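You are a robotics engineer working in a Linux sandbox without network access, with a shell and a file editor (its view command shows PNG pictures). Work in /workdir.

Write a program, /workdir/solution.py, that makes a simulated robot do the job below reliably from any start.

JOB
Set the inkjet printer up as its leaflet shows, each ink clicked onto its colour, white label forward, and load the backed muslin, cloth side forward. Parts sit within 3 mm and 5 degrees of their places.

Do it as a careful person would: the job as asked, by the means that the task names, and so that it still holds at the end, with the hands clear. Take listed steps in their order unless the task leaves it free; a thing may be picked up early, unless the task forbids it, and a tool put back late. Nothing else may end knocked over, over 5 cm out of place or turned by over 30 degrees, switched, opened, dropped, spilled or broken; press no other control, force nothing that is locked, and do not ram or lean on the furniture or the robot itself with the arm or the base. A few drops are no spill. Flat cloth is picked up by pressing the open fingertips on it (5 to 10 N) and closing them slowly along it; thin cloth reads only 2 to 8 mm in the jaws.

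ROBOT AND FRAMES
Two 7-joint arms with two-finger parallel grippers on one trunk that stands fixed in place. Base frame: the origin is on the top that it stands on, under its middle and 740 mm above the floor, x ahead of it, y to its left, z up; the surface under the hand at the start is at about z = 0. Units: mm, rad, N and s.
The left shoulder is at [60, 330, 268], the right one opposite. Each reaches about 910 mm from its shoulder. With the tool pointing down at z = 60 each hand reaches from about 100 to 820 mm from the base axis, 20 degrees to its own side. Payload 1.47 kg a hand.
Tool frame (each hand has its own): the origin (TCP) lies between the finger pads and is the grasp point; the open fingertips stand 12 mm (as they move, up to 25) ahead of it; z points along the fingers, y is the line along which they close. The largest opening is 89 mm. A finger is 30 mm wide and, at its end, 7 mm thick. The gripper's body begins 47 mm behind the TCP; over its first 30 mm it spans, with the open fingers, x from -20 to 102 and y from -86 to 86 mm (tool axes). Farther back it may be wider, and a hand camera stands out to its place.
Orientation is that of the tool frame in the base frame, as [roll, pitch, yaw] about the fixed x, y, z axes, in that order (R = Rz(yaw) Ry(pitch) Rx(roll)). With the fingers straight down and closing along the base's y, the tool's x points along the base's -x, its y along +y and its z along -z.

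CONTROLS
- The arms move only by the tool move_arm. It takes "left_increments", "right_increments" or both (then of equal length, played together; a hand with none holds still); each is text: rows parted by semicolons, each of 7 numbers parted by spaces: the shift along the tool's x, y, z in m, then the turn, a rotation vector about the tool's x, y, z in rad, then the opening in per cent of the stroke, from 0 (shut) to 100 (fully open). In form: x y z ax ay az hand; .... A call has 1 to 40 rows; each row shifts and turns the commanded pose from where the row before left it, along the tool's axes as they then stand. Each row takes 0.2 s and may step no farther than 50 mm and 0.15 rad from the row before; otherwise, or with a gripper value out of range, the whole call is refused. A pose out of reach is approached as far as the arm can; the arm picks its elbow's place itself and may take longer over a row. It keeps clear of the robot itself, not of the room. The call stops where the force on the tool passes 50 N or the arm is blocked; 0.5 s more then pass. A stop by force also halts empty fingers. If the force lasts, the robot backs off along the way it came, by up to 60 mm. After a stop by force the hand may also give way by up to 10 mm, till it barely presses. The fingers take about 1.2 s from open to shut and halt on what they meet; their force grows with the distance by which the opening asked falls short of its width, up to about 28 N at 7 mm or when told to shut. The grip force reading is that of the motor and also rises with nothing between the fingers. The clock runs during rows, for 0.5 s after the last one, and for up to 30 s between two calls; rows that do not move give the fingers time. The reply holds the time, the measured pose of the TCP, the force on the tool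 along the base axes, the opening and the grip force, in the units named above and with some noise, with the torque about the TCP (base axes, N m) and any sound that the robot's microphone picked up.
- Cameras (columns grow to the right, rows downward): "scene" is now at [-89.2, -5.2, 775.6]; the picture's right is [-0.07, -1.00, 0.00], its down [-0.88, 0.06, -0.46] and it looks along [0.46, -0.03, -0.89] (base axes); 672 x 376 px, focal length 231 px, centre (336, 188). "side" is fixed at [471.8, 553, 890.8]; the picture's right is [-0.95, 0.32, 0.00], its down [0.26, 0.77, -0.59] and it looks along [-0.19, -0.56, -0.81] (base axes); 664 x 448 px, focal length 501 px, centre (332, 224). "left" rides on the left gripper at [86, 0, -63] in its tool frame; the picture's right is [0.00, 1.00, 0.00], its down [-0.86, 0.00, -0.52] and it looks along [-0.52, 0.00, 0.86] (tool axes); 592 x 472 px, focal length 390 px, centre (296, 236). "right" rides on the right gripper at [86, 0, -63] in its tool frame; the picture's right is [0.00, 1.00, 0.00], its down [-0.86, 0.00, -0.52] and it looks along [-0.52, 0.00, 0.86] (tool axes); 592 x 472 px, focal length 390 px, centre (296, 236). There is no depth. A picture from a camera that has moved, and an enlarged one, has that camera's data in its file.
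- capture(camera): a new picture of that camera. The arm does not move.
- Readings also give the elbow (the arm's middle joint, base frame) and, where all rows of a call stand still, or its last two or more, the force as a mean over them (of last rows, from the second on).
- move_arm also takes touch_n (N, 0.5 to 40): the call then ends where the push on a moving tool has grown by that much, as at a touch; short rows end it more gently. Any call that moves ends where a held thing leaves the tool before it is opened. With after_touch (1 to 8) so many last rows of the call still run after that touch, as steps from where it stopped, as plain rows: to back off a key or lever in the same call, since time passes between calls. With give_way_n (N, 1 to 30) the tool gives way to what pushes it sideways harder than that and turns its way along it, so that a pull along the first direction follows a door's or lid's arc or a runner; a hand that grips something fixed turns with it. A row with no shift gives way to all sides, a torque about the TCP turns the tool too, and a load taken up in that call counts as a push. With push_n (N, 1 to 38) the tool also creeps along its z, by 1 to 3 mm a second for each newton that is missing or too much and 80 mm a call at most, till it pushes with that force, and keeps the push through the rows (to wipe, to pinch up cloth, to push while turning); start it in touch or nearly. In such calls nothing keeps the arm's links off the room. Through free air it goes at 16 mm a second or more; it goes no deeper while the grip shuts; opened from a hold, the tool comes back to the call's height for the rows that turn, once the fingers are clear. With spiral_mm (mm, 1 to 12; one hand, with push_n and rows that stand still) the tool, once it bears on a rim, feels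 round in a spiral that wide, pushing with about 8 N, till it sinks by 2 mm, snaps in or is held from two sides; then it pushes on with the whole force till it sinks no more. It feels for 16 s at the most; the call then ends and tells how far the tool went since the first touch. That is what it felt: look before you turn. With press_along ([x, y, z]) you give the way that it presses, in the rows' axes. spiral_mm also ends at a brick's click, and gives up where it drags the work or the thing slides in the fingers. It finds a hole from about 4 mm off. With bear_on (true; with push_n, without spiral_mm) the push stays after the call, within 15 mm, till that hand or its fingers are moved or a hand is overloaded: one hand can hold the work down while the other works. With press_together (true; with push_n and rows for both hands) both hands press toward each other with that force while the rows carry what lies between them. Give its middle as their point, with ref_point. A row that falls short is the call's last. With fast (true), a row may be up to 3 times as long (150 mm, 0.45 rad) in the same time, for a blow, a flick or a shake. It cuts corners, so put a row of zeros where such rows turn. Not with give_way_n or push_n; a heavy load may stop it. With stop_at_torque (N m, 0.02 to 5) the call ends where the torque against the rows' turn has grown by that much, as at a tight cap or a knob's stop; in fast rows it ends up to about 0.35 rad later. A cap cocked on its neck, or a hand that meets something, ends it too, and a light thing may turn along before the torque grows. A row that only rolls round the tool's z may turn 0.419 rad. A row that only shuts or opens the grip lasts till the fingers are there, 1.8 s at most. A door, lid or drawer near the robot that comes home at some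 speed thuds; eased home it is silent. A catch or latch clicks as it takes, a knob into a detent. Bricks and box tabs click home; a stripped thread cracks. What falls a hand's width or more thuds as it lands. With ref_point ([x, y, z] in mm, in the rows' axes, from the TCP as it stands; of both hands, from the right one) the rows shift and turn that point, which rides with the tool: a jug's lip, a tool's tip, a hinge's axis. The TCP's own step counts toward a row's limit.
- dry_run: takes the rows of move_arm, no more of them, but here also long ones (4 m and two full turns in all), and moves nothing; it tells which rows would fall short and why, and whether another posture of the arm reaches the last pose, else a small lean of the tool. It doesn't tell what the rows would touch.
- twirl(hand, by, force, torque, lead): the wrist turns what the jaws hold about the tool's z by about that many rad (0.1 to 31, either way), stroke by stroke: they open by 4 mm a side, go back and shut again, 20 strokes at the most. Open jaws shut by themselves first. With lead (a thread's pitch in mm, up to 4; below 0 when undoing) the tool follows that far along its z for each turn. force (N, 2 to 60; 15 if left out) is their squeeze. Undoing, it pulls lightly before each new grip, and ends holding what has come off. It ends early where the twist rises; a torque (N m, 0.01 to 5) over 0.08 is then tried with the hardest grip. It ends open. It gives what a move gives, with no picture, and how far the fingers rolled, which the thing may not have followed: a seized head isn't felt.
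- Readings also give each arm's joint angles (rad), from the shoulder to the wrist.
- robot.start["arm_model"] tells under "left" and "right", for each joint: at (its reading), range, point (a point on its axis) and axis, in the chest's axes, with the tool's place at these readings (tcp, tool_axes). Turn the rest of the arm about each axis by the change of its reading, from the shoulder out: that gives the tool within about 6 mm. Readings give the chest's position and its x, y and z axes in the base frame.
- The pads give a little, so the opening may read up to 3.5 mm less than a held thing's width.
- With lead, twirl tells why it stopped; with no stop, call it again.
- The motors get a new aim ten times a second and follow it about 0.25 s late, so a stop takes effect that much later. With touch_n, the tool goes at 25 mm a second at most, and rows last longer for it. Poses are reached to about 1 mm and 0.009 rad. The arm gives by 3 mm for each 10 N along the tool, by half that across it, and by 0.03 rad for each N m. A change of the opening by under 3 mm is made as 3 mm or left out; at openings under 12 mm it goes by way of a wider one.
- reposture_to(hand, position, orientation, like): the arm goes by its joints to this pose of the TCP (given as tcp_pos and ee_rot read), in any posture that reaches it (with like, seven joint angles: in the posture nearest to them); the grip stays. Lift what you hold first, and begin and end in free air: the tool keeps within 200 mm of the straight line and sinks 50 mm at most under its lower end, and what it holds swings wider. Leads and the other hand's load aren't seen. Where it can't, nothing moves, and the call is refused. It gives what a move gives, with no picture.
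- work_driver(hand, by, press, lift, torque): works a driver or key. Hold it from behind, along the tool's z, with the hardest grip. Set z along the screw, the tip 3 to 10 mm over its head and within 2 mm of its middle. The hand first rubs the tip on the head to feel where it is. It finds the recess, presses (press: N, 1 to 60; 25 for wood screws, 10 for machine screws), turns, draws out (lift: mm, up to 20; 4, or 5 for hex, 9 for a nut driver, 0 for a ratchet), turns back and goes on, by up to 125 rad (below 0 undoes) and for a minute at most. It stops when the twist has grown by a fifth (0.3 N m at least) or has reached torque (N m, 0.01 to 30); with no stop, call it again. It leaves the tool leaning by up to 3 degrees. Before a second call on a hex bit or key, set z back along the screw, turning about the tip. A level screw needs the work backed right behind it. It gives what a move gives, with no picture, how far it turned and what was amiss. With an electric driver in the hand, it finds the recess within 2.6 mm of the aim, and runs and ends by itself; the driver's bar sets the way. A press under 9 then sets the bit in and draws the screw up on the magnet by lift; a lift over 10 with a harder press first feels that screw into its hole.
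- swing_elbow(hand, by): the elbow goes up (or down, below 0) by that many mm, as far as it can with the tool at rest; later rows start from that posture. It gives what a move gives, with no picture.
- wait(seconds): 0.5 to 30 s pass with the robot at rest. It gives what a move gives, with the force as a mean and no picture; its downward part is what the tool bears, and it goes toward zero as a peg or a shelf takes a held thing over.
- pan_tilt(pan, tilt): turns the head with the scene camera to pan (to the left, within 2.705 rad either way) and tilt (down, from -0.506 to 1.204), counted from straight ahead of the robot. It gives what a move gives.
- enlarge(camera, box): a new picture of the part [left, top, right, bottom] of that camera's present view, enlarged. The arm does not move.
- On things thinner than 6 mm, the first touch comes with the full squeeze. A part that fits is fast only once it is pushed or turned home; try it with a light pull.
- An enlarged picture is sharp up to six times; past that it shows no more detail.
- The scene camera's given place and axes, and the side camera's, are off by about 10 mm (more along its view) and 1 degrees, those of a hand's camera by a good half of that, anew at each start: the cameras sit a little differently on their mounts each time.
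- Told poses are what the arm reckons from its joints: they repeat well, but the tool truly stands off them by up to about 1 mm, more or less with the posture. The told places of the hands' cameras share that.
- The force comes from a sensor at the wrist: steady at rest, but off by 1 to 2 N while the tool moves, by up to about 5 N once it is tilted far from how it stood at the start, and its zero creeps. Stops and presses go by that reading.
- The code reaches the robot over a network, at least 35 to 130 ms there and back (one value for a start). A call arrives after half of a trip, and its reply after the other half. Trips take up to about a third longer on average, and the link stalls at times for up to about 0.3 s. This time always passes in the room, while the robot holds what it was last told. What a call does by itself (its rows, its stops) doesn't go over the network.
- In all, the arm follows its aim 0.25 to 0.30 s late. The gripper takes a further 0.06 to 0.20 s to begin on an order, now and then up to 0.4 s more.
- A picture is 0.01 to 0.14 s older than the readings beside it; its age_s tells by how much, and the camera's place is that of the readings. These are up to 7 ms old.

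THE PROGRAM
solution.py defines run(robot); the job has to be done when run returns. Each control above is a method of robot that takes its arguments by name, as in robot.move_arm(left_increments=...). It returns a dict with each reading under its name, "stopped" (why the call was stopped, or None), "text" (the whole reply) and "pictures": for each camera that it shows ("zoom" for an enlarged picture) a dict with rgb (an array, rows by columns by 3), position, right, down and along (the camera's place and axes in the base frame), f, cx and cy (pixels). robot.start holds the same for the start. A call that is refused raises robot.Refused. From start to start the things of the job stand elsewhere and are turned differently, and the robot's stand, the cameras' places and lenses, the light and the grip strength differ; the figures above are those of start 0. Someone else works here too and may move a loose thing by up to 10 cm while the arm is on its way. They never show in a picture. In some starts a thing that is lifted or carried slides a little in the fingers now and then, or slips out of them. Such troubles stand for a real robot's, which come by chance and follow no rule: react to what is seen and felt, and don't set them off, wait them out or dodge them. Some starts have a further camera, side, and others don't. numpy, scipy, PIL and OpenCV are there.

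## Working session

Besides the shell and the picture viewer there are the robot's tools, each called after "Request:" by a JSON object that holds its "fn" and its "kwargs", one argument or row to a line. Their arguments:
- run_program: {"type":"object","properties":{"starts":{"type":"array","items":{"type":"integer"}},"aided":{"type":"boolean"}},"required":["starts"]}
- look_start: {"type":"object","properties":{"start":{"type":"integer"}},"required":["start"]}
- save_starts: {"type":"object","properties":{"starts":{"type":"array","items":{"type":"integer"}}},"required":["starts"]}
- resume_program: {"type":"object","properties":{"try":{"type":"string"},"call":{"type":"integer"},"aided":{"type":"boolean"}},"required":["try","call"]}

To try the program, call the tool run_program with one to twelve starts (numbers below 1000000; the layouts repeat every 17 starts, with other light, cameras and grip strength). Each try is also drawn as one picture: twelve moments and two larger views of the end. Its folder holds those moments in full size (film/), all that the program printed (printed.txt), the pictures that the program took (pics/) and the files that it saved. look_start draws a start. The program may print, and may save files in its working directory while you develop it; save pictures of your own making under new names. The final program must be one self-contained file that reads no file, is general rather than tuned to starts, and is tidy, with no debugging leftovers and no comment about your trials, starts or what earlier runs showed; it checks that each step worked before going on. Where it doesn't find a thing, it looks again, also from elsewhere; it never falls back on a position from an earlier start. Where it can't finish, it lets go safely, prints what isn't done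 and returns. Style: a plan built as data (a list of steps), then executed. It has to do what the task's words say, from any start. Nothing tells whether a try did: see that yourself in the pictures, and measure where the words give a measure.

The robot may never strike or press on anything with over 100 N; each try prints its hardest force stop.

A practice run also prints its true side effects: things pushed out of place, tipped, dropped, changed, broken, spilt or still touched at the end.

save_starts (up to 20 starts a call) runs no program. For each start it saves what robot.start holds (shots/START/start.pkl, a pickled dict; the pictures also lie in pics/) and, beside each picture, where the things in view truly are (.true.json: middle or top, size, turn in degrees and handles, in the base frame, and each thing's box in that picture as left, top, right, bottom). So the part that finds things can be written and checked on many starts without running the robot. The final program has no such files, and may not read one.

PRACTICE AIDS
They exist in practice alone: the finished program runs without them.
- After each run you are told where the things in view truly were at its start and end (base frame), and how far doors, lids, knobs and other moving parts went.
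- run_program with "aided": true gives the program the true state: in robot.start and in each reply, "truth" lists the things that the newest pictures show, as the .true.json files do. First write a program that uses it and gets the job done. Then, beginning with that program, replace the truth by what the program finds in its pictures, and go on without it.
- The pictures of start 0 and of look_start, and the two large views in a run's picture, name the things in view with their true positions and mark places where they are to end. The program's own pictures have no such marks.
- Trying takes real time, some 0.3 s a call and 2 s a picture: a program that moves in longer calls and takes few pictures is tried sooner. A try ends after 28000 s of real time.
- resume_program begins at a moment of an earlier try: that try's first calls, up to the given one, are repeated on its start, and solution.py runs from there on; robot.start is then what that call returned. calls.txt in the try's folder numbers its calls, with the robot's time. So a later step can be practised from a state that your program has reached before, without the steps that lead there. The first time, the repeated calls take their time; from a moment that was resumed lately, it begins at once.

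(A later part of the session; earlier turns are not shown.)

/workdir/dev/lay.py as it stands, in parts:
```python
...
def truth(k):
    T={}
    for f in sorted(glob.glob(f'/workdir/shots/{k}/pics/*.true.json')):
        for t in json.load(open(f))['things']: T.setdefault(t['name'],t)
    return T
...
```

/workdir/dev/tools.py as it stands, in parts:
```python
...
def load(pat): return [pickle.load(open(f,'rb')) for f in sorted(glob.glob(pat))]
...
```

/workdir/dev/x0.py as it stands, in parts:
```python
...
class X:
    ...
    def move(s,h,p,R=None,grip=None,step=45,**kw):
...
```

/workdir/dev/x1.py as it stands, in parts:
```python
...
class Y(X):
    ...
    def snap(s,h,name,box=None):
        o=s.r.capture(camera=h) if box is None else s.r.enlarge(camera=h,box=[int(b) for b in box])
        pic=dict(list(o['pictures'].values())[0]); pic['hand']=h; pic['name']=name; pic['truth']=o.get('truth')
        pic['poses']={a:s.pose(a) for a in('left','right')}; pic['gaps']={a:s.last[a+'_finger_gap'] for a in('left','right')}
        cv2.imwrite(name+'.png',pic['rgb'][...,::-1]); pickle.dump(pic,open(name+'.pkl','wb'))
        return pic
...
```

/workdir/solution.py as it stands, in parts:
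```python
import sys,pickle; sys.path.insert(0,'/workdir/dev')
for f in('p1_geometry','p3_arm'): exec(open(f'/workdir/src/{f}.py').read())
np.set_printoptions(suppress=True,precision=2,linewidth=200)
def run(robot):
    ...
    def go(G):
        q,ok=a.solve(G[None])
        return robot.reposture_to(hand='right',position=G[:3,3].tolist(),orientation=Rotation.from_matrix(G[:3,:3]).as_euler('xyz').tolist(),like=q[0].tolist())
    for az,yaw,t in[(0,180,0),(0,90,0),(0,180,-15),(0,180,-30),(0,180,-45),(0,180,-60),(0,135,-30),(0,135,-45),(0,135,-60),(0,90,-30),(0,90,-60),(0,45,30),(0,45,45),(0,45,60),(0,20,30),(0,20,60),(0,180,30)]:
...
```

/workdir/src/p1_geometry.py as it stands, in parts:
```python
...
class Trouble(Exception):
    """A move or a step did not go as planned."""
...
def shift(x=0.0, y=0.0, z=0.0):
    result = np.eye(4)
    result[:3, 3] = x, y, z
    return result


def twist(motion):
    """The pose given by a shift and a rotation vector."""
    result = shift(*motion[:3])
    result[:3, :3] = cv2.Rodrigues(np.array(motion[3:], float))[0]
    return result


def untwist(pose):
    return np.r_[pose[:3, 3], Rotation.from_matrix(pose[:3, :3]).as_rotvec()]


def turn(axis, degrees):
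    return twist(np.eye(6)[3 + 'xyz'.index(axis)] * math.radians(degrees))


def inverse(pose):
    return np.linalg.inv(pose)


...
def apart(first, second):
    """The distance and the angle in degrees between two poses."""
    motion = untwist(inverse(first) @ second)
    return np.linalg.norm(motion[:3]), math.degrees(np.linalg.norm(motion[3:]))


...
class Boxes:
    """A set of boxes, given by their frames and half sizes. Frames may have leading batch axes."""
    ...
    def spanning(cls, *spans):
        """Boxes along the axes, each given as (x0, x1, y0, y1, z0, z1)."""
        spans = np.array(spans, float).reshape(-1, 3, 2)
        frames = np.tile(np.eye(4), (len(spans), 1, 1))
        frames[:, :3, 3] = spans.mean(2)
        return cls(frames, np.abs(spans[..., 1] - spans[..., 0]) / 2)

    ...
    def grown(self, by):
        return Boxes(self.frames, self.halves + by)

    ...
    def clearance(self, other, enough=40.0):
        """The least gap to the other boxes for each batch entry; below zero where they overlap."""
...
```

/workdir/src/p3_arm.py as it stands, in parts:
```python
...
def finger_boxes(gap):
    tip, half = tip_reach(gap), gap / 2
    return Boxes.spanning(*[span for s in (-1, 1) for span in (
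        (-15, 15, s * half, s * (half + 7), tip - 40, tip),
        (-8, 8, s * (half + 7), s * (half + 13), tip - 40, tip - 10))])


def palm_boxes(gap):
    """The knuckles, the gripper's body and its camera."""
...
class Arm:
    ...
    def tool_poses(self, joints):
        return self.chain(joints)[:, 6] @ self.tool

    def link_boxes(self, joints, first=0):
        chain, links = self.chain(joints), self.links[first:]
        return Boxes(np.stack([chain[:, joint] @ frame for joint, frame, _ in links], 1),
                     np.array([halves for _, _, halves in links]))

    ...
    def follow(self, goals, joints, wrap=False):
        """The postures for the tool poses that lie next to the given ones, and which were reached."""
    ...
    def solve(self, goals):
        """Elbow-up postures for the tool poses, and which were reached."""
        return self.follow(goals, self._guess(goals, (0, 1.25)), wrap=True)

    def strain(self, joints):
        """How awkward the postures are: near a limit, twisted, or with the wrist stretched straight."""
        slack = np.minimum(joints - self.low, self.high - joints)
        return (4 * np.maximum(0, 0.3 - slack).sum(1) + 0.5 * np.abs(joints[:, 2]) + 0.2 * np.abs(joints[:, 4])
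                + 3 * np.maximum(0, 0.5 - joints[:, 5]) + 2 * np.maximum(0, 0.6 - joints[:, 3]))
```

Request:
{"fn": "run_program", "kwargs": {
  "starts": [2]
}}

```text
start 2: the program ran to its end; ended at 33 s after 34 calls; force stops 0; side effects: none; picture: runs/009_start2/film.png
truly, at the start (base frame, mm): inkjet printer middle [321.0, -27.0, 48.0], turned -85.0 degrees; feed roller middle [440.0, -330.0, 22.0], turned -90.0 degrees; waste ink pad middle [370.0, -400.0, 28.0], turned -90.0 degrees; print head middle [370.0, -290.0, 17.0], turned -90.0 degrees; printer cover middle [282.0, 272.0, 16.0], turned -91.0 degrees; sheet support middle [445.0, 269.0, 59.0], turned -91.0 degrees; backed muslin sheet middle [397.0, 270.0, 80.0], turned -91.0 degrees; black ink cartridge middle [303.0, -260.0, 26.0], turned -90.0 degrees; grey ink cartridge middle [151.0, -414.0, 7.0], turned 4.0 degrees; blue ink cartridge middle [303.0, -330.0, 26.0], turned -90.0 degrees; pink ink cartridge middle [293.0, -474.0, 20.0], turned 95.0 degrees; yellow ink cartridge middle [257.0, -371.0, 13.0], turned -21.0 degrees; red ink cartridge middle [232.0, -258.0, 13.0], turned 82.0 degrees; printer leaflet middle [607.0, -331.0, 133.0], turned -92.0 degrees; ink tank board middle [335.0, -330.0, 15.0], turned -90.0 degrees; green t-shirt middle [326.0, -612.0, 32.0], its own corners (two of the hem, then the upper outer ends) [[331.0, -691.0, 1.0], [322.0, -619.0, 1.0], [424.0, -562.0, 1.0], [249.0, -667.0, 1.0]], the middle of its top edge [348.0, -528.0, 5.0], 20% lying open
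truly, at the end (base frame, mm): inkjet printer middle [321.0, -27.0, 48.0], turned -85.0 degrees; feed roller middle [440.0, -330.0, 22.0], turned -90.0 degrees; waste ink pad middle [370.0, -400.0, 28.0], turned -90.0 degrees; print head middle [370.0, -290.0, 17.0], turned -90.0 degrees; printer cover middle [282.0, 272.0, 16.0], turned -91.0 degrees; sheet support middle [445.0, 269.0, 59.0], turned -91.0 degrees; backed muslin sheet middle [397.0, 270.0, 80.0], turned -91.0 degrees; black ink cartridge middle [303.0, -260.0, 26.0], turned -90.0 degrees; grey ink cartridge middle [151.0, -414.0, 7.0], turned 4.0 degrees; blue ink cartridge middle [303.0, -330.0, 26.0], turned -90.0 degrees; pink ink cartridge middle [293.0, -474.0, 20.0], turned 95.0 degrees; yellow ink cartridge middle [257.0, -371.0, 13.0], turned -21.0 degrees; red ink cartridge middle [232.0, -258.0, 13.0], turned 82.0 degrees; ink tank board middle [335.0, -330.0, 15.0], turned -90.0 degrees; printer leaflet middle [607.0, -331.0, 133.0], turned -92.0 degrees; green t-shirt middle [326.0, -612.0, 32.0], its own corners (two of the hem, then the upper outer ends) [[331.0, -691.0, 1.0], [322.0, -619.0, 1.0], [424.0, -562.0, 1.0], [249.0, -667.0, 1.0]], the middle of its top edge [348.0, -528.0, 5.0], 20% lying open
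```

```bash
cd /workdir; python3 - <<'E'
import re
for l in open('runs/009_start2/probe.txt'):
    print(l.rstrip()[:330])
E
```

```text
180 0 right hand would fall short: row 13, 14, 15, 16, 17, 18, 19, 20, 21, 22, 23, 24, 25 (row 13: joint 4 at its end (1 is at the shoulder); short by 10.0 mm and 0.0 rad; no clear posture reaches the last pose from here)
   mine: ik 7 palm [ 40  40  40  40  40  40  40  38  28  18   8  -2 -12 -22 -32 -42 -52 -59 -62]
    wrist [ 40  31  31  30  27  23  33  37  11   4  -3 -11 -20 -29 -36 -39 -42 -43 -45]
    fore [  2  -6  -5  -4  -2   2  10  12   0   0  -3 -11 -20 -29 -36 -39 -42 -43 -45]
90 0 right hand would fall short: row 13, 14, 15, 16, 17, 18, 19, 20, 21, 22, 23, 24, 25 (row 13: joint 4 at its end (1 is at the shoulder); short by 10.0 mm and 0.0 rad; no clear posture reaches the last pose from here)
   mine: ik 7 palm [ 40  40  40  40  40  40  35  25  15   5  -5 -15 -25 -35 -45 -50 -55 -63 -67]
    wrist [ 40  31  31  30  27  23  33  37  11   4  -3 -11 -20 -29 -36 -39 -42 -43 -45]
    fore [  2  -6  -5  -4  -2   2  10  11   0   0  -3 -11 -20 -29 -36 -39 -42 -43 -45]
180 -15 right hand would fall short: row 19, 20, 21, 22, 23, 24, 25 (row 19: the arm would meet the robot's body; short by 5.0 mm and 0.0 rad; no clear posture reaches the last pose from here)
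   mine: ik 14 palm [ 40  40  40  40  40  40  40  40  40  40  32  22  12   2  -8 -18 -28 -38 -48]
    wrist [ 40  40  40  40  40  40  40  37  31  29  30  32  33  33  23 -21 -29 -36 -39]
    fore [ 40  40  40  34  26  18   9   0  -5  -3  -2   1   7  16  23 -21 -29 -36 -39]
180 -30 right hand would fall short: row 23, 24, 25 (row 23: the arm would meet the robot's body; short by 12.0 mm and 0.0 rad; no clear posture reaches the last pose from here)
   mine: ik 21 palm [ 40  40  40  40  40  40  40  40  40  40  40  32  22  12   2  -8 -18 -18 -28]
    wrist [40 40 40 40 40 40 40 40 40 40 40 40 40 40 39 36 36 35 34]
    fore [40 40 40 40 40 40 40 40 40 40 31 23 14  5 -4 -5 -4 -2  1]
180 -45 right hand would fall short: row 23, 24, 25 (row 23: the arm would meet the robot's body; short by 13.0 mm and 0.0 rad; no clear posture reaches the last pose from here)
   mine: ik 25 palm [ 40  40  40  40  40  40  40  40  40  40  40  30  20  10   0 -10 -18 -20 -30]
    wrist [40 40 40 40 40 40 40 40 40 40 40 40 40 40 40 40 40 40 40]
    fore [40 40 40 40 40 40 40 40 40 40 40 40 40 40 40 40 33 25 16]
180 -60 right hand would fall short: row 22, 23, 24, 25 (row 22: the arm would meet the robot's body; short by 5.0 mm and 0.0 rad; no clear posture reaches the last pose from here)
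   mine: ik 25 palm [ 40  40  40  40  40  40  40  40  40  40  39  29  19   9  -1 -11 -18 -21 -31]
    wrist [40 40 40 40 40 40 40 40 40 40 40 40 40 40 40 40 40 40 40]
    fore [40 40 40 40 40 40 40 40 40 40 40 40 40 40 40 40 40 40 40]
135 -30 right hand would fall short: row 18, 19, 20, 21, 22, 23, 24, 25 (row 18: the arm would meet the robot's body; short by 4.0 mm and 0.0 rad; no clear posture reaches the last pose from here)
   mine: ik 19 palm [ 40  40  40  40  40  40  40  40  40  33  26  18   8  -2 -11 -21 -31 -41 -42]
    wrist [40 40 40 40 40 40 40 40 40 40 40 34 25 21 21 21 21 21 19]
    fore [ 40  40  40  40  40  40  40  32  24  16   7  -1 -10 -14 -13 -11  -9  -5   1]
135 -45 right hand would fall short: row 18, 19, 20, 21, 22, 23, 24, 25 (row 18: the arm would meet the robot's body; short by 6.0 mm and 0.0 rad; no clear posture reaches the last pose from here)
   mine: ik 25 palm [ 40  40  40  40  40  40  40  40  40  37  27  17   7  -3 -13 -23 -33 -43 -44]
    wrist [40 40 40 40 40 40 40 40 40 40 40 40 40 40 40 40 38 30 23]
    fore [40 40 40 40 40 40 40 40 40 40 40 40 40 33 25 18 11  3 -4]
135 -60 right hand would fall short: row 18, 19, 20, 21, 22, 23, 24, 25 (row 18: the arm would meet the robot's body; short by 9.0 mm and 0.0 rad; no clear posture reaches the last pose from here)
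   mine: ik 25 palm [ 40  40  40  40  40  40  40  40  40  37  27  17   7  -3 -13 -23 -33 -43 -44]
    wrist [40 40 40 40 40 40 40 40 40 40 40 40 40 40 40 40 40 40 40]
    fore [40 40 40 40 40 40 40 40 40 40 40 40 40 40 40 40 40 40 40]
90 -30 right hand would fall short: row 13, 14, 15, 16, 17, 18, 19, 20, 21, 22, 23, 24, 25 (row 13: the arm would meet the robot's body; short by 6.0 mm and 0.0 rad; no clear posture reaches the last pose from here)
   mine: ik 13 palm [ 40  40  40  40  40  40  35  25  15   5  -5 -15 -25 -33 -35 -45 -46 -52 -56]
    wrist [ 40  40  40  37  28  18   8   7   9   7   6   9  12  10   8  -8 -19 -10 -16]
    fore [ 35  27  20  12   4  -5 -13 -15 -14 -12 -10  -7  -2   5   8  -8 -19 -14 -16]
90 -60 right hand would fall short: row 16, 17, 18, 19, 20, 21, 22, 23, 24, 25 (row 16: the arm would meet the robot's body; short by 11.0 mm and 0.0 rad; no clear posture reaches the last pose from here)
   mine: ik 25 palm [ 40  40  40  40  40  40  35  25  15   5  -5 -15 -18 -25 -31 -32 -41 -43 -44]
    wrist [40 40 40 40 40 40 40 40 40 40 37 29 28 19 18 17 17 17 17]
    fore [40 40 40 40 40 40 40 40 40 40 37 29 28 19 18 17 17 17 17]
45 30 right hand would fall short: row 18, 19, 20, 21, 22, 23, 24, 25 (row 18: the arm would meet the robot's body; short by 4.0 mm and 0.0 rad; no clear posture reaches the last pose from here)
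   mine: ik 19 palm [ 40  40  40  40  40  40  40  32  22  12   2  -8 -18 -26 -33 -40 -48 -56 -64]
    wrist [40 40 40 40 40 40 40 40 40 40 40 34 25 21 21 21 21 21 19]
    fore [ 40  40  40  40  40  40  40  32  24  16   7  -1 -10 -14 -13 -11  -9  -5   1]
45 45 right hand would fall short: row 18, 19, 20, 21, 22, 23, 24, 25 (row 18: the arm would meet the robot's body; short by 6.0 mm and 0.0 rad; no clear posture reaches the last pose from here)
   mine: ik 15 palm [ 40  40  40  40  40  40  40  40  40  33  23  13   3  -7 -17 -27 -37 -47 -57]
    wrist [40 40 40 40 40 40 40 40 40 40 40 40 40 40 40 40 38 30 23]
    fore [40 40 40 40 40 40 40 40 40 40 40 40 40 33 25 18 11  3 -4]
45 60 right hand would fall short: row 18, 19, 20, 21, 22, 23, 24, 25 (row 18: the arm would meet the robot's body; short by 9.0 mm and 0.0 rad; no clear posture reaches the last pose from here)
   mine: ik 9 palm [ 40  40  40  40  40  40  40  40  40  37  27  17   7  -3 -13 -23 -33 -43 -44]
    wrist [40 40 40 40 40 40 40 40 40 40 40 40 40 40 40 40 40 40 40]
    fore [40 40 40 40 40 40 40 40 40 40 40 40 40 40 40 40 40 40 40]
20 30 right hand would fall short: row 18, 19, 20, 21, 22, 23, 24, 25 (row 18: the arm would meet the robot's body; short by 5.0 mm and 0.0 rad; no clear posture reaches the last pose from here)
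   mine: ik 6 palm [ 40  40  40  40  40  40  35  25  15   5  -5 -15 -25 -35 -45 -55 -59 -65 -75]
    wrist [40 40 40 40 40 40 40 40 40 40 40 40 40 36 27 27 26 26 25]
    fore [ 40  40  40  40  40  40  40  40  40  32  24  15   7  -2 -11 -10  -8  -6  -3]
20 60 right hand would fall short: row 20, 21, 22, 23, 24, 25 (row 20: the arm would meet the robot's body; short by 6.0 mm and 0.0 rad; no clear posture reaches the last pose from here)
   mine: ik 0 palm [ 40  40  40  40  40  40  40  40  40  40  31  21  11   1  -9 -19 -29 -29 -39]
    wrist [40 40 40 40 40 40 40 40 40 40 40 40 40 40 40 40 40 40 40]
    fore [40 40 40 40 40 40 40 40 40 40 40 40 40 40 40 40 40 40 40]
180 30 right hand would fall short: row 7, 8, 9, 10, 11, 12, 13, 14, 15, 16, 17, 18, 19, 20, 21, 22, 23, 24, 25 (row 7: the arm would meet the robot's body; short by 13.0 mm and 0.0 rad; no clear posture reaches the last pose from here)
   mine: ik 0 palm [  40   40   33   23   13    3   -7  -17  -27  -37  -47  -57  -62  -72  -82  -92  -94 -102  -97]
    wrist [ 37  29  20  11   1  -8 -18 -27 -35 -38 -41 -41 -27 -16  11  13  20  25  26]
    fore [  0   0   0   0   0  -8 -18 -27 -35 -38 -41 -41 -27 -16 -19 -28 -19  -4  -8]
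```

```bash
cd /workdir; cat > src/p5_hand.py <<'E'


# ---------------------------------------------------------------- hands

SWING_ROOM = 25.0


class Hand:
    """One arm with its gripper and camera, and what it holds."""

    def __init__(self, robot, name, scene):
        self.robot, self.name, self.scene = robot, name, scene
        self.arm = Arm(robot.start, name)
        self.reading = robot.start
        self.camera = Camera(inverse(self.pose) @ camera_frame(robot.start['pictures'][name]))
        self.opening = self.gap
        self.held = self.hold = self.other = None

    @property
    def pose(self):
        result = shift(*self.reading[self.name + '_tcp_pos'])
        result[:3, :3] = Rotation.from_euler('xyz', self.reading[self.name + '_ee_rot']).as_matrix()
        return result

    @property
    def joints(self):
        return np.array(self.reading[self.name + '_joint angles'])

    @property
    def gap(self):
        return self.reading[self.name + '_finger_gap']

    def boxes(self):
        gripper = (finger_boxes(self.gap) + palm_boxes(self.gap)).at(self.pose)
        links = self.arm.link_boxes(self.joints[None])
        return gripper + Boxes(links.frames[0], links.halves)

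    def surroundings(self, without=()):
        return self.scene.solids([self.held, *without]) + self.other.boxes() + self.other.arm.column

    def room(self, joints, gap, obstacles, load=NOTHING):
        """The least clearance of the arm, its gripper and a load, in each of the postures."""
        gripper = (finger_boxes(gap) + palm_boxes(gap) + load).at(self.arm.tool_poses(joints))
        return np.minimum.reduce([gripper.clearance(obstacles + self.arm.column),
                                  self.arm.link_boxes(joints).clearance(obstacles),
                                  self.arm.link_boxes(joints, 2).clearance(self.arm.column)])

    def _load(self):
        return self.held.shape.solid.at(self.hold) if self.held else NOTHING

    def _order(self, control, **arguments):
        try:
            self.reading = getattr(self.robot, control)(**arguments)
        except self.robot.Refused as refusal:
            raise Trouble(f'the {self.name} arm refused a move: {refusal}') from None
        if self.held:
            self.held.pose = self.pose @ self.hold
        return self.reading

    def _rows(self, goal, step):
        motion = untwist(inverse(self.pose) @ goal)
        count = max(1, math.ceil(np.linalg.norm(motion[:3]) / step), math.ceil(np.linalg.norm(motion[3:]) / 0.1))
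        count = min(count, 40)
        motion /= count
        rows = [np.r_[motion[:3] @ twist(k * motion)[:3, :3] / 1000, motion[3:]] for k in range(count)]
        return self._text(rows)

    def _text(self, rows):
        share = 100 * min(self.opening / FULL_GAP, 1)
        return {self.name + '_increments': ';'.join(' '.join(f'{v:.6f}' for v in (*row, share)) for row in rows)}

    def stay(self, rows=1, **guards):
        return self._order('move_arm', **self._text(np.zeros((rows, 6))), **guards)

    def open_to(self, gap):
        if abs(gap - self.opening) > 0.1:
            self.opening = gap
            self.stay()

    def glide(self, goal, step=35.0):
        """Move in a straight line through free air."""
        self._order('move_arm', **self._rows(goal, step))
        self._check_arrival(goal)

    def feel_to(self, goal, force):
        """Move slowly in a straight line; tell whether a touch ended the move."""
        return bool(self._order('move_arm', **self._rows(goal, 3.0), touch_n=force)['stopped'])

    def can_glide(self, goal):
        return 'would fall short: row' not in self.robot.dry_run(**self._rows(goal, 35.0))['text']

    def _check_arrival(self, goal):
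        distance, angle = apart(self.pose, goal)
        if distance > 6 or angle > 3:
            raise Trouble(f'the {self.name} hand fell short: {self.reading["stopped"]}')

    def _swing(self, begin, end):
        """Go from posture to posture, in parts where the tool would stray far from a straight line."""
        poses = self.arm.tool_poses(np.linspace(begin, end, 9))
        places = poses[:, :3, 3]
        strays = np.linalg.norm(places - np.linspace(places[0], places[-1], 9), axis=1).max()
        if strays > 140 or places[:, 2].min() < places[[0, -1], 2].min() - 30:
            self._swing(begin, (begin + end) / 2)
            self._swing((begin + end) / 2, end)
        elif np.abs(end - begin).max() > 0.003:
            self._order('reposture_to', hand=self.name, position=places[-1].tolist(), like=end.tolist(),
                        orientation=Rotation.from_matrix(poses[-1, :3, :3]).as_euler('xyz').tolist())
            self._check_arrival(poses[-1])

    def _ladder(self, joints, obstacles):
        """The posture, and those straight above it that can be reached without coming nearer to anything."""
        heights = np.arange(0, 281, 20)
        poses = np.array([shift(z=z) for z in heights]) @ self.arm.tool_poses(joints[None])
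        postures, reached = self.arm.follow(poses, np.tile(joints, (len(poses), 1)))
        postures[0] = joints
        room = self.room(postures, self.gap, obstacles, self._load())
        smooth = np.abs(np.diff(postures, axis=0, prepend=postures[:1])).max(1) < 0.6
        usable = np.logical_and.accumulate(reached & smooth & (room >= min(room[0], 10) - 2))
        return [(heights[k], poses[k], postures[k], room[k]) for k in (0, 2, 5, 9, 14) if usable[k] or k == 0]

    def _route(self, begin, end):
        """The lowest clear way between two postures, as the rungs above them that a swing can join."""
        obstacles = self.surroundings()
        pairs = itertools.product(self._ladder(begin, obstacles), self._ladder(end, obstacles))
        pairs = sorted(pairs, key=lambda pair: pair[0][0] + pair[1][0])
        for least in (SWING_ROOM, 10, -math.inf):
            for first, last in pairs:
                needed = min(SWING_ROOM, first[3], last[3])
                count = int(np.abs(last[2] - first[2]).max() / 0.05) + 3
                if needed >= least and self.room(np.linspace(first[2], last[2], count), self.gap, obstacles,
                                                 self._load()).min() >= needed - 1:
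                    return first, last
        return None

    def travel(self, goal, joints=None):
        """Carry the hand to a pose, clear of all that is known."""
        if joints is None:
            (joints,), (reached,) = self.arm.solve(goal[None])
            if not reached:
                raise Trouble(f'the {self.name} hand cannot reach there')
        for stops in ([joints], [self.front_posture(), joints]):
            routes = [self._route(begin, end) for begin, end in zip([self.joints] + stops, stops)]
            if all(routes):
                break
        else:
            raise Trouble(f'the {self.name} hand has no clear way')
        for (first, last), stop in zip(routes, stops):
            if first[0]:
                self.glide(first[1])
            self._swing(self.joints, last[2])
            if last[0]:
                self.glide(self.arm.tool_poses(stop[None])[0])

    def _high_posture(self, bearing, radius):
        heading = turn('z', bearing * np.sign(self.arm.foot[1]))
        goal = shift(*self.arm.foot) @ heading @ shift(radius, 0, 400) @ turn('z', 180) @ DOWN
        return self.arm.solve(goal[None])[0][0]

    def front_posture(self):
        return self._high_posture(0, 280)

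    def park(self):
        joints = self._high_posture(30, 220)
        if np.abs(joints - self.joints).max() > 0.2:
            self.travel(self.arm.tool_poses(joints[None])[0], joints)

    def viewpoints(self, target, distance, tilts):
        """The clear places from which the camera looks at a point: tool poses, postures and their effort."""
        aims = [shift(*target) @ turn('z', yaw) @ turn('y', -tilt) @ turn('z', 90) @ turn('x', 180) @ shift(z=-distance)
                for yaw in range(0, 360, 15) for tilt in tilts]
        poses = np.array(aims) @ inverse(self.camera.seat)
        joints, reached = self.arm.solve(poses)
        poses, joints = poses[reached], joints[reached]
        clear = self.room(joints, self.gap, self.surroundings(), self._load()) >= SWING_ROOM
        poses, joints = poses[clear], joints[clear]
        return poses, joints, self.arm.strain(joints) + 0.15 * np.abs(joints - self.joints).max(1, initial=0)

    def snap(self, zoom=1.0):
        if zoom > 1:
            size = np.array(self.robot.start['pictures'][self.name]['rgb'].shape[1::-1])
            box = np.r_[size * (1 - 1 / zoom), size * (1 + 1 / zoom)] / 2
            data = self.robot.enlarge(camera=self.name, box=[int(v) for v in box])['pictures']['zoom']
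        else:
            data = self.robot.capture(camera=self.name)['pictures'][self.name]
        screens = finger_boxes(self.gap).grown(0.8).at(self.pose) + palm_boxes(self.gap).at(self.pose) \
            + self.other.boxes() + self.arm.column
        return Picture(data, self.camera, Boxes(np.delete(screens.frames, 10, 0), np.delete(screens.halves, 10, 0)))
E
cat > dev/collect.py <<'E'
import pickle,json,time
for f in('p1_geometry','p3_arm','p5_hand'): exec(open(f'/workdir/src/{f}.py').read())
np.set_printoptions(suppress=True,precision=2,linewidth=200)
def camera_frame(d):
    r=shift(*d['position']); r[:3,:3]=Rotation.from_matrix(np.array([d['right'],d['down'],d['along']]).T).as_matrix(); return r
class Camera:
    def __init__(s,seat): s.seat=seat
class Picture:
    def __init__(s,data,cam,screens): s.data=data; s.screens=screens
class Scene:
    def __init__(s):
        s.b=Boxes.spanning((-500,900,-1200,1200,-50,0),(-50,70,-50,50,0,900),(700,800,-1200,1200,0,900))+Boxes.spanning((140,700,-900,900,0,160),(520,700,-900,900,0,270))
    def solids(s,without): return s.b
def run(robot):
    import sys; sys.path.insert(0,'/workdir/dev'); import lay,os
    K=int(os.getcwd().split('start')[-1]); T=lay.truth(K%17)
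    sc=Scene(); H={n:Hand(robot,n,sc) for n in HANDS}; H['left'].other=H['right']; H['right'].other=H['left']
    log=[]; truth={}
    def shot(h,tag,zoom=1):
        if zoom>1: size=np.array([592,472]); box=np.r_[size*(1-1/zoom),size*(1+1/zoom)]/2; o=robot.enlarge(camera=h.name,box=[int(v) for v in box])
        else: o=robot.capture(camera=h.name)
        for t in o.get('truth') or []: truth[t['name']]=t
        d=dict(list(o['pictures'].values())[0]); d.update(tag=tag,hand=h.name,reading={k:v for k,v in h.reading.items() if k not in('pictures','text','truth')}); log.append(d)
    def view(h,tag,target,dist,tilts,yaw,zoom=1):
        P,Q,E=h.viewpoints(target,dist,tilts)
        if not len(P): print('none',tag); return
        x=P[:,:3,0]; d=np.abs((np.degrees(np.arctan2(x[:,1],x[:,0]))-yaw+180)%360-180)
        k=np.argmin(E+d/45)
        try: h.travel(P[k],Q[k])
        except Trouble as e: print(tag,e); return
        shot(h,tag,zoom)
    for n in('left','right'):
        try: H[n].park()
        except Trouble as e: print(e)
    for n,s in(('right',-1),('left',1)):
        h=H[n]
        for x,y,yaw in ([(170,540,50),(330,470,20),(330,250,-10),(170,140,-45),(330,-20,-50)] if s<0 else [(330,480,20),(330,260,-10),(300,30,-45)]):
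            view(h,'survey',(x,s*y,0),480,(10,20),s*yaw)
        h.park()
    T.update(truth); pr=T['inkjet printer']
    sc.b=Boxes.spanning((-500,900,-1200,1200,-50,0),(-50,70,-50,50,0,900),(700,800,-1200,1200,0,900),(0,900,T['feed roller']['centre'][1]-470,-1300,0,900))
    for t in T.values():
        if 'size' in t and 'leaflet' not in t['name']:
            a,b,_=np.array(t['size'])/2; z=t['foot_top_z']
            if t['tilt']>45: a=b=29
            sc.b=sc.b+Boxes.spanning((-a,a,-b,b,*z)).at(shift(*t['centre'][:2])@turn('z',t['yaw']))
    ro=T['feed roller']['centre']; sc.b=sc.b+Boxes.spanning((ro[0]-230,ro[0],ro[1]-380,ro[1]-190,0,90))
    if 'printer leaflet' in T:
        t=T['printer leaflet']; sc.b=sc.b+Boxes.spanning((-210,210,-165,165,-100,3)).at(shift(*t['centre'])@turn('z',t['yaw'])@turn('x',54))
    for n,s in(('left',1),('right',-1)):
        h=H[n]; az=math.degrees(math.atan2(pr['centre'][1]-s*330,pr['centre'][0]-60))
        for dy,tilt in((-85,20),(0,10),(85,20),(130,35)): view(h,'printer',(*pr['centre'][:2],80),330,(tilt,),az+dy)
        for name,t in T.items():
            left=any(w in name for w in('cover','support','sheet'))
            if any(w in name for w in('board','shirt','leaflet','inkjet')) or left!=(s>0): continue
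            az=math.degrees(math.atan2(t['centre'][1]-s*330,t['centre'][0]-60)); big=left or 'roller' in name
            for dy in((-70,70) if not left else (-60,60,150)): view(h,name,t['centre'],310 if big else 240,(30,40),az+dy,1.2 if big else 1.6)
        h.park()
    T.update(truth)
    pickle.dump(dict(pics=log,truth=T,start={k:v for k,v in robot.start.items()}),open('data.pkl','wb'))
E
echo "exec(open('/workdir/dev/collect.py').read())" > solution.py
```

```text
(no output)
```

Request:
{"fn": "run_program", "kwargs": {
  "starts": [22,26],
  "aided": true
}}

```text
start 22: the program ran to its end; ended at 127 s after 90 calls; force stops 0; side effects: none; picture: runs/010_start22/film.png
truly, at the start (base frame, mm): inkjet printer middle [307.0, 48.0, 48.0], turned -14.0 degrees; feed roller middle [440.0, -230.0, 22.0], turned -90.0 degrees; waste ink pad middle [232.0, -322.0, 28.0], turned -109.0 degrees; print head middle [370.0, -190.0, 17.0], turned -90.0 degrees; printer cover middle [276.0, 368.0, 16.0], turned -96.0 degrees; sheet support middle [438.0, 352.0, 59.0], turned -96.0 degrees; backed muslin sheet middle [391.0, 356.0, 80.0], turned -96.0 degrees; black ink cartridge middle [269.0, -176.0, 13.0], turned -58.0 degrees; grey ink cartridge middle [213.0, -237.0, 26.0], turned -9.0 degrees; blue ink cartridge middle [292.0, -260.0, 13.0], turned 88.0 degrees; pink ink cartridge middle [246.0, -256.0, 13.0], turned -10.0 degrees; yellow ink cartridge middle [328.0, -321.0, 13.0], turned 88.0 degrees; red ink cartridge middle [64.0, -224.0, 7.0], turned -87.0 degrees; ink tank board middle [335.0, -230.0, 15.0], turned -90.0 degrees; printer cover board middle [333.0, 362.0, 17.0], turned -96.0 degrees; printer leaflet middle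 [609.0, -188.0, 133.0], turned -92.0 degrees
truly, at the end (base frame, mm): inkjet printer middle [307.0, 48.0, 48.0], turned -14.0 degrees; feed roller middle [440.0, -230.0, 22.0], turned -90.0 degrees; waste ink pad middle [232.0, -322.0, 28.0], turned -109.0 degrees; print head middle [370.0, -190.0, 17.0], turned -90.0 degrees; printer cover middle [276.0, 368.0, 16.0], turned -96.0 degrees; sheet support middle [438.0, 352.0, 59.0], turned -96.0 degrees; backed muslin sheet middle [391.0, 356.0, 80.0], turned -96.0 degrees; black ink cartridge middle [269.0, -176.0, 13.0], turned -58.0 degrees; grey ink cartridge middle [213.0, -237.0, 26.0], turned -9.0 degrees; blue ink cartridge middle [292.0, -260.0, 13.0], turned 88.0 degrees; pink ink cartridge middle [246.0, -256.0, 13.0], turned -10.0 degrees; yellow ink cartridge middle [328.0, -321.0, 13.0], turned 88.0 degrees; red ink cartridge middle [64.0, -224.0, 7.0], turned -87.0 degrees; green t-shirt middle [326.0, -512.0, 32.0], its own corners (two of the hem, then the upper outer ends) [[331.0, -591.0, 1.0], [322.0, -519.0, 1.0], [424.0, -462.0, 1.0], [249.0, -567.0, 1.0]], the middle of its top edge [348.0, -428.0, 5.0], 20% lying open; printer cover board middle [333.0, 362.0, 17.0], turned -96.0 degrees
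red ink cartridge the right hand has no clear way

start 26: the program ran to its end; ended at 135 s after 92 calls; force stops 1, the hardest at 58 N; side effects: none; picture: runs/010_start26/film.png
truly, at the start (base frame, mm): inkjet printer middle [322.0, 155.0, 48.0], turned 11.0 degrees; feed roller middle [440.0, -130.0, 22.0], turned -90.0 degrees; waste ink pad middle [370.0, -200.0, 28.0], turned -90.0 degrees; print head middle [384.0, -100.0, 17.0], turned 88.0 degrees; printer cover middle [285.0, 441.0, 16.0], turned -93.0 degrees; sheet support middle [448.0, 432.0, 59.0], turned -93.0 degrees; backed muslin sheet middle [400.0, 435.0, 80.0], turned -93.0 degrees; black ink cartridge middle [303.0, -60.0, 26.0], turned -90.0 degrees; grey ink cartridge middle [263.0, -299.0, 7.0], turned -84.0 degrees; blue ink cartridge middle [306.0, -101.0, 13.0], turned 41.0 degrees; pink ink cartridge middle [81.0, -220.0, 7.0], turned 59.0 degrees; yellow ink cartridge middle [238.0, -210.0, 13.0], turned 41.0 degrees; red ink cartridge middle [239.0, -107.0, 13.0], turned 71.0 degrees; printer leaflet middle [603.0, -161.0, 133.0], turned -89.0 degrees; ink tank board middle [335.0, -130.0, 15.0], turned -90.0 degrees; printer cover board middle [343.0, 438.0, 17.0], turned -93.0 degrees
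truly, at the end (base frame, mm): inkjet printer middle [322.0, 155.0, 48.0], turned 11.0 degrees; feed roller middle [440.0, -130.0, 22.0], turned -90.0 degrees; waste ink pad middle [370.0, -200.0, 28.0], turned -90.0 degrees; print head middle [384.0, -100.0, 17.0], turned 88.0 degrees; printer cover middle [285.0, 441.0, 16.0], turned -93.0 degrees; sheet support middle [448.0, 432.0, 59.0], turned -93.0 degrees; backed muslin sheet middle [400.0, 435.0, 80.0], turned -93.0 degrees; black ink cartridge middle [303.0, -60.0, 26.0], turned -90.0 degrees; grey ink cartridge middle [263.0, -299.0, 7.0], turned -84.0 degrees; blue ink cartridge middle [306.0, -101.0, 13.0], turned 41.0 degrees; pink ink cartridge middle [81.0, -220.0, 7.0], turned 59.0 degrees; yellow ink cartridge middle [238.0, -210.0, 13.0], turned 41.0 degrees; red ink cartridge middle [239.0, -107.0, 13.0], turned 71.0 degrees; green t-shirt middle [326.0, -412.0, 32.0], its own corners (two of the hem, then the upper outer ends) [[331.0, -491.0, 1.0], [322.0, -419.0, 1.0], [424.0, -362.0, 1.0], [249.0, -467.0, 1.0]], the middle of its top edge [348.0, -328.0, 5.0], 20% lying open; printer cover board middle [343.0, 438.0, 17.0], turned -93.0 degrees
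survey the right hand fell short: stopped (right hand): the force on the tool passed its limit at 58 N (the readings are from after the stop); the commanded pose is now the measured one
```

```bash
cd /workdir; head -8 runs/010_start26/calls.txt; python3 - <<'E'
import pickle,numpy as np,cv2
for k in(22,26):
    D=pickle.load(open(f'runs/010_start{k}/data.pkl','rb'))
    S=[p for p in D['pics'] if p['tag']=='survey']
    for p in S: print(k,p['hand'],p['reading'][p['hand']+'_tcp_pos'],np.round(p['position']),p['reading'][p['hand']+'_joint angles'])
    if k==22:
        ims=[p['rgb'] for p in S]; cv2.imwrite('view/m.png',cv2.resize(np.vstack([np.hstack(ims[:4]),np.hstack(ims[4:8])])[...,::-1],None,fx=.8,fy=.8,interpolation=cv2.INTER_AREA))
E
```

```text
1 3.6 s reposture_to
2 7.2 s reposture_to
3 9.1 s reposture_to
4 11.2 s reposture_to
5 11.3 s capture
6 13.2 s reposture_to
7 13.3 s capture
8 15.1 s reposture_to
22 right [157.5, -563.1, 383.2] [ 129. -612.  473.] [-0.862, -0.902, 0.016, 2.368, -0.337, 1.552, 1.23]
22 right [419.9, -492.8, 373.0] [ 490. -510.  451.] [-0.44, -0.435, -0.005, 2.101, 0.038, 1.281, -0.194]
22 right [418.9, -225.0, 372.9] [ 489. -206.  451.] [0.278, -0.506, 0.009, 2.155, -0.002, 1.295, 0.021]
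22 right [234.6, -73.8, 373.1] [286. -22. 451.] [0.967, -0.723, 0.024, 2.292, -0.024, 1.379, 0.204]
22 right [347.9, 39.3, 383.3] [389.  80. 473.] [0.922, -0.316, 0.007, 2.042, -0.054, 1.052, 0.164]
22 left [420.2, 503.8, 373.2] [491. 523. 452.] [-0.48, -0.415, 0.005, 2.084, 0.045, 1.283, -0.22]
22 left [418.7, 235.9, 373.2] [489. 216. 452.] [0.244, -0.518, 0.01, 2.164, 0.002, 1.299, -0.009]
22 left [364.2, -37.5, 372.9] [417. -89. 451.] [0.857, -0.155, 0.03, 1.847, -0.019, 1.26, 0.103]
26 right [420.1, -492.9, 373.3] [ 491. -511.  450.] [-0.438, -0.428, -0.002, 2.091, 0.03, 1.292, -0.183]
26 right [418.3, -224.7, 373.5] [ 489. -205.  451.] [0.278, -0.504, 0.009, 2.15, -0.002, 1.304, 0.028]
26 right [234.1, -73.5, 373.2] [286. -22. 451.] [0.967, -0.723, 0.026, 2.29, -0.024, 1.381, 0.209]
26 right [347.8, 40.0, 383.5] [390.  81. 472.] [0.922, -0.309, 0.009, 2.03, -0.054, 1.066, 0.168]
26 left [419.4, 504.8, 373.8] [491. 523. 452.] [-0.482, -0.412, 0.007, 2.079, 0.042, 1.288, -0.222]
26 left [419.6, 235.9, 373.2] [491. 217. 451.] [0.25, -0.511, 0.005, 2.157, 0.002, 1.304, -0.009]
26 left [366.8, -34.1, 373.4] [419. -86. 452.] [0.846, -0.162, 0.031, 1.855, -0.016, 1.253, 0.093]
```

View /workdir/runs/010_start26/film.png

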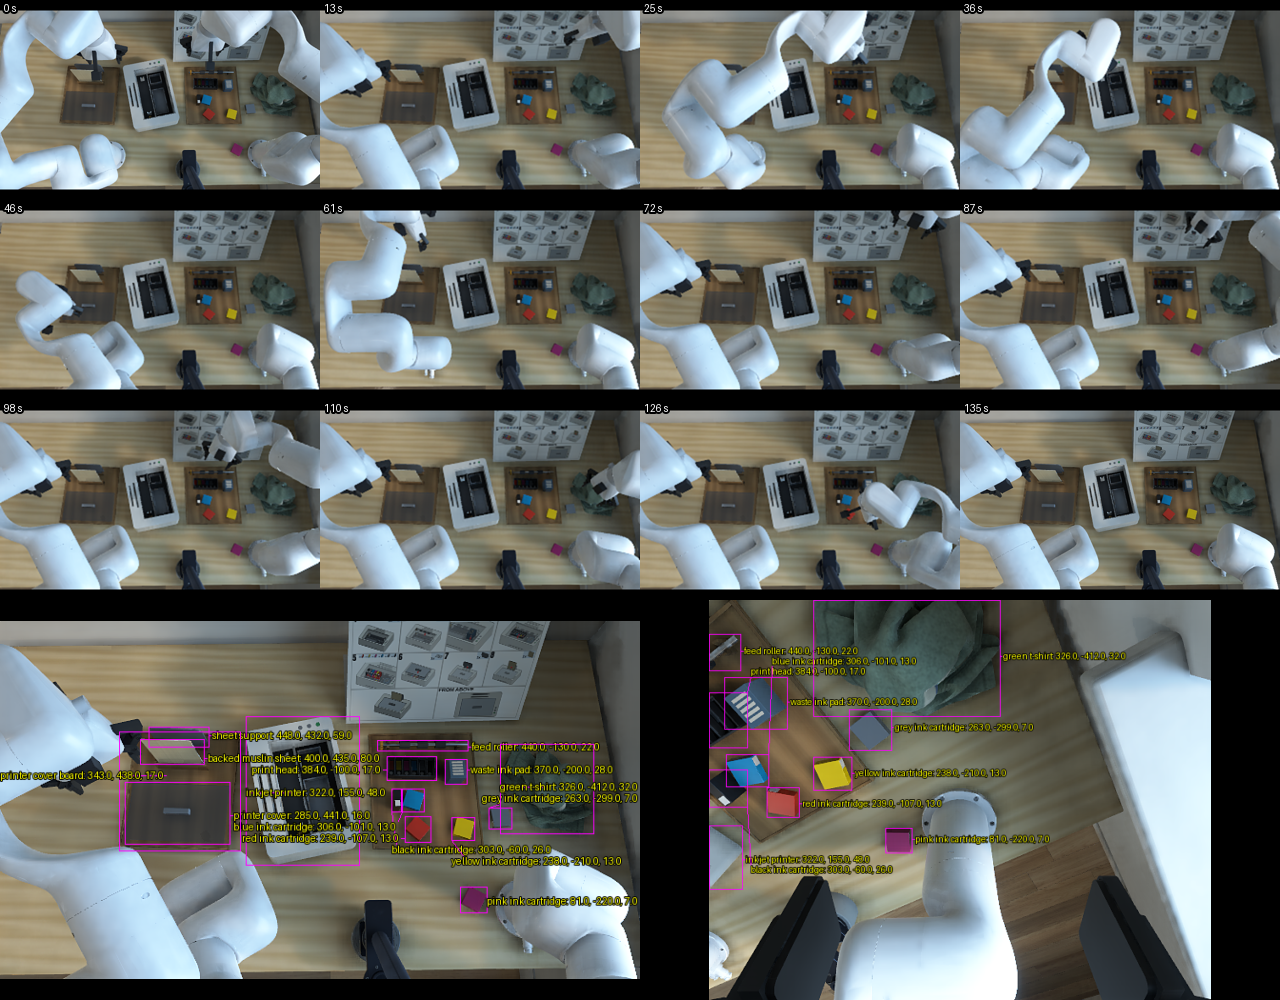

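View /workdir/view/m.png

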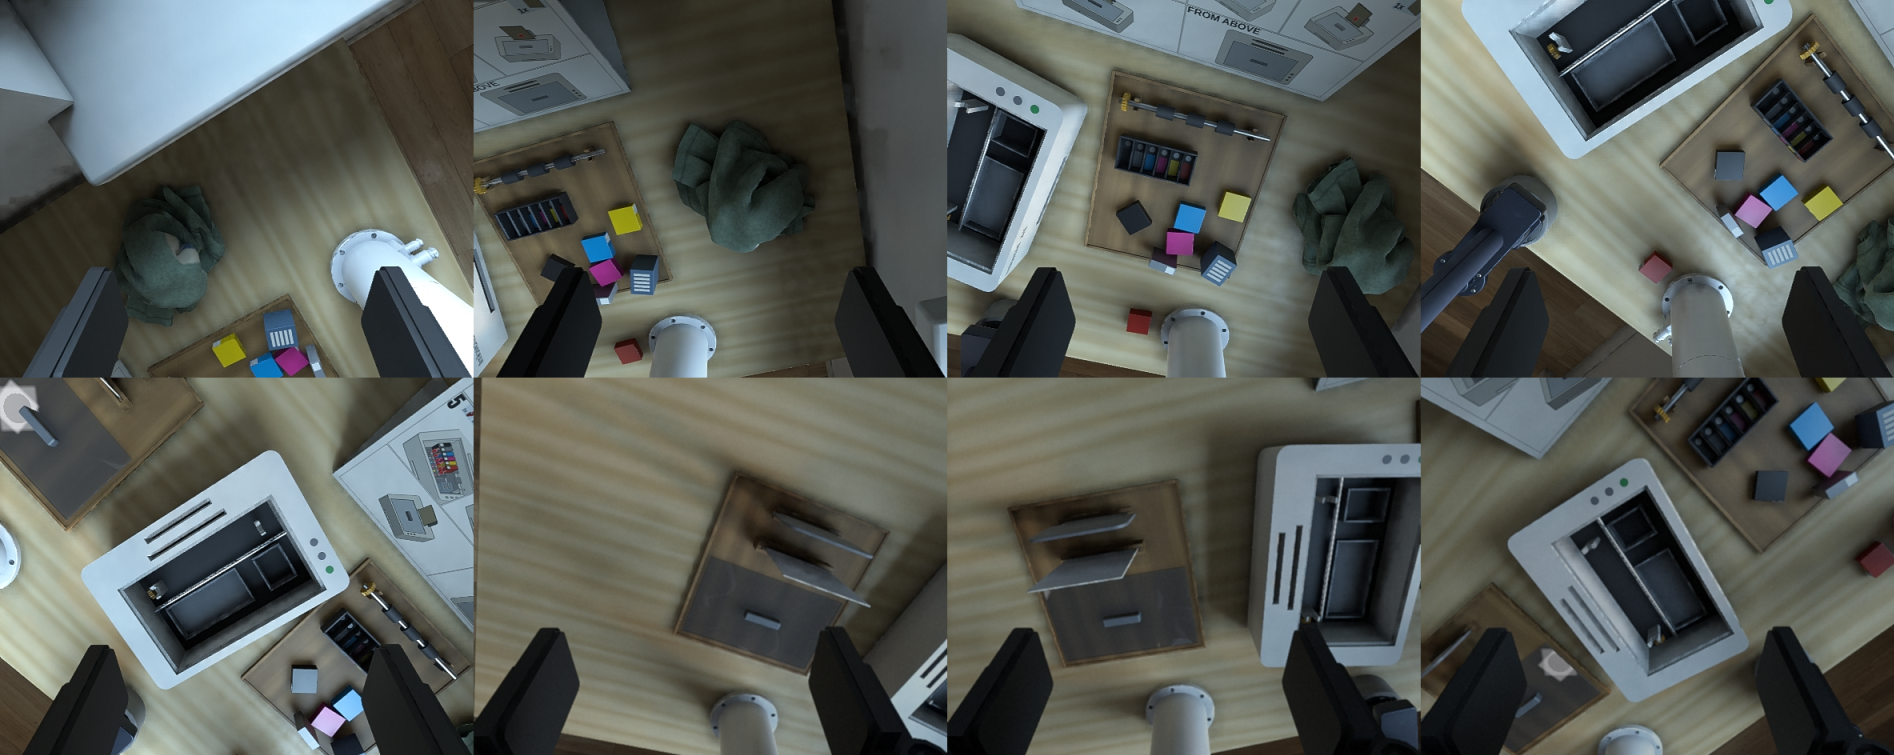

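```bash
cd /workdir; ls runs/010_start26/film | head -30; python3 - <<'E'
import pickle,numpy as np,cv2
D=pickle.load(open(f'runs/010_start22/data.pkl','rb')); p=D['pics'][0]
ims=[p['rgb']]
for k in(0,6,13,15,12,1):
    s=pickle.load(open(f'shots/{k}/start.pkl','rb')); q=s['pictures']['right']; ims.append(q['rgb']); print(k,np.round(q['position']))
cv2.imwrite('view/m.png',np.vstack([np.hstack(ims[:3]),np.hstack(ims[3:6])])[...,::-1])
E
```

```text
00_0s.png
01_13s.png
02_25s.png
03_36s.png
04_46s.png
05_61s.png
06_72s.png
07_87s.png
08_98s.png
09_110s.png
10_126s.png
11_135s.png
0 [  37. -725.  391.]
6 [ -18. -730.  437.]
13 [ -18. -730.  431.]
15 [ -18. -731.  437.]
12 [ 279. -332.  394.]
1 [ 357. -133.  348.]
```

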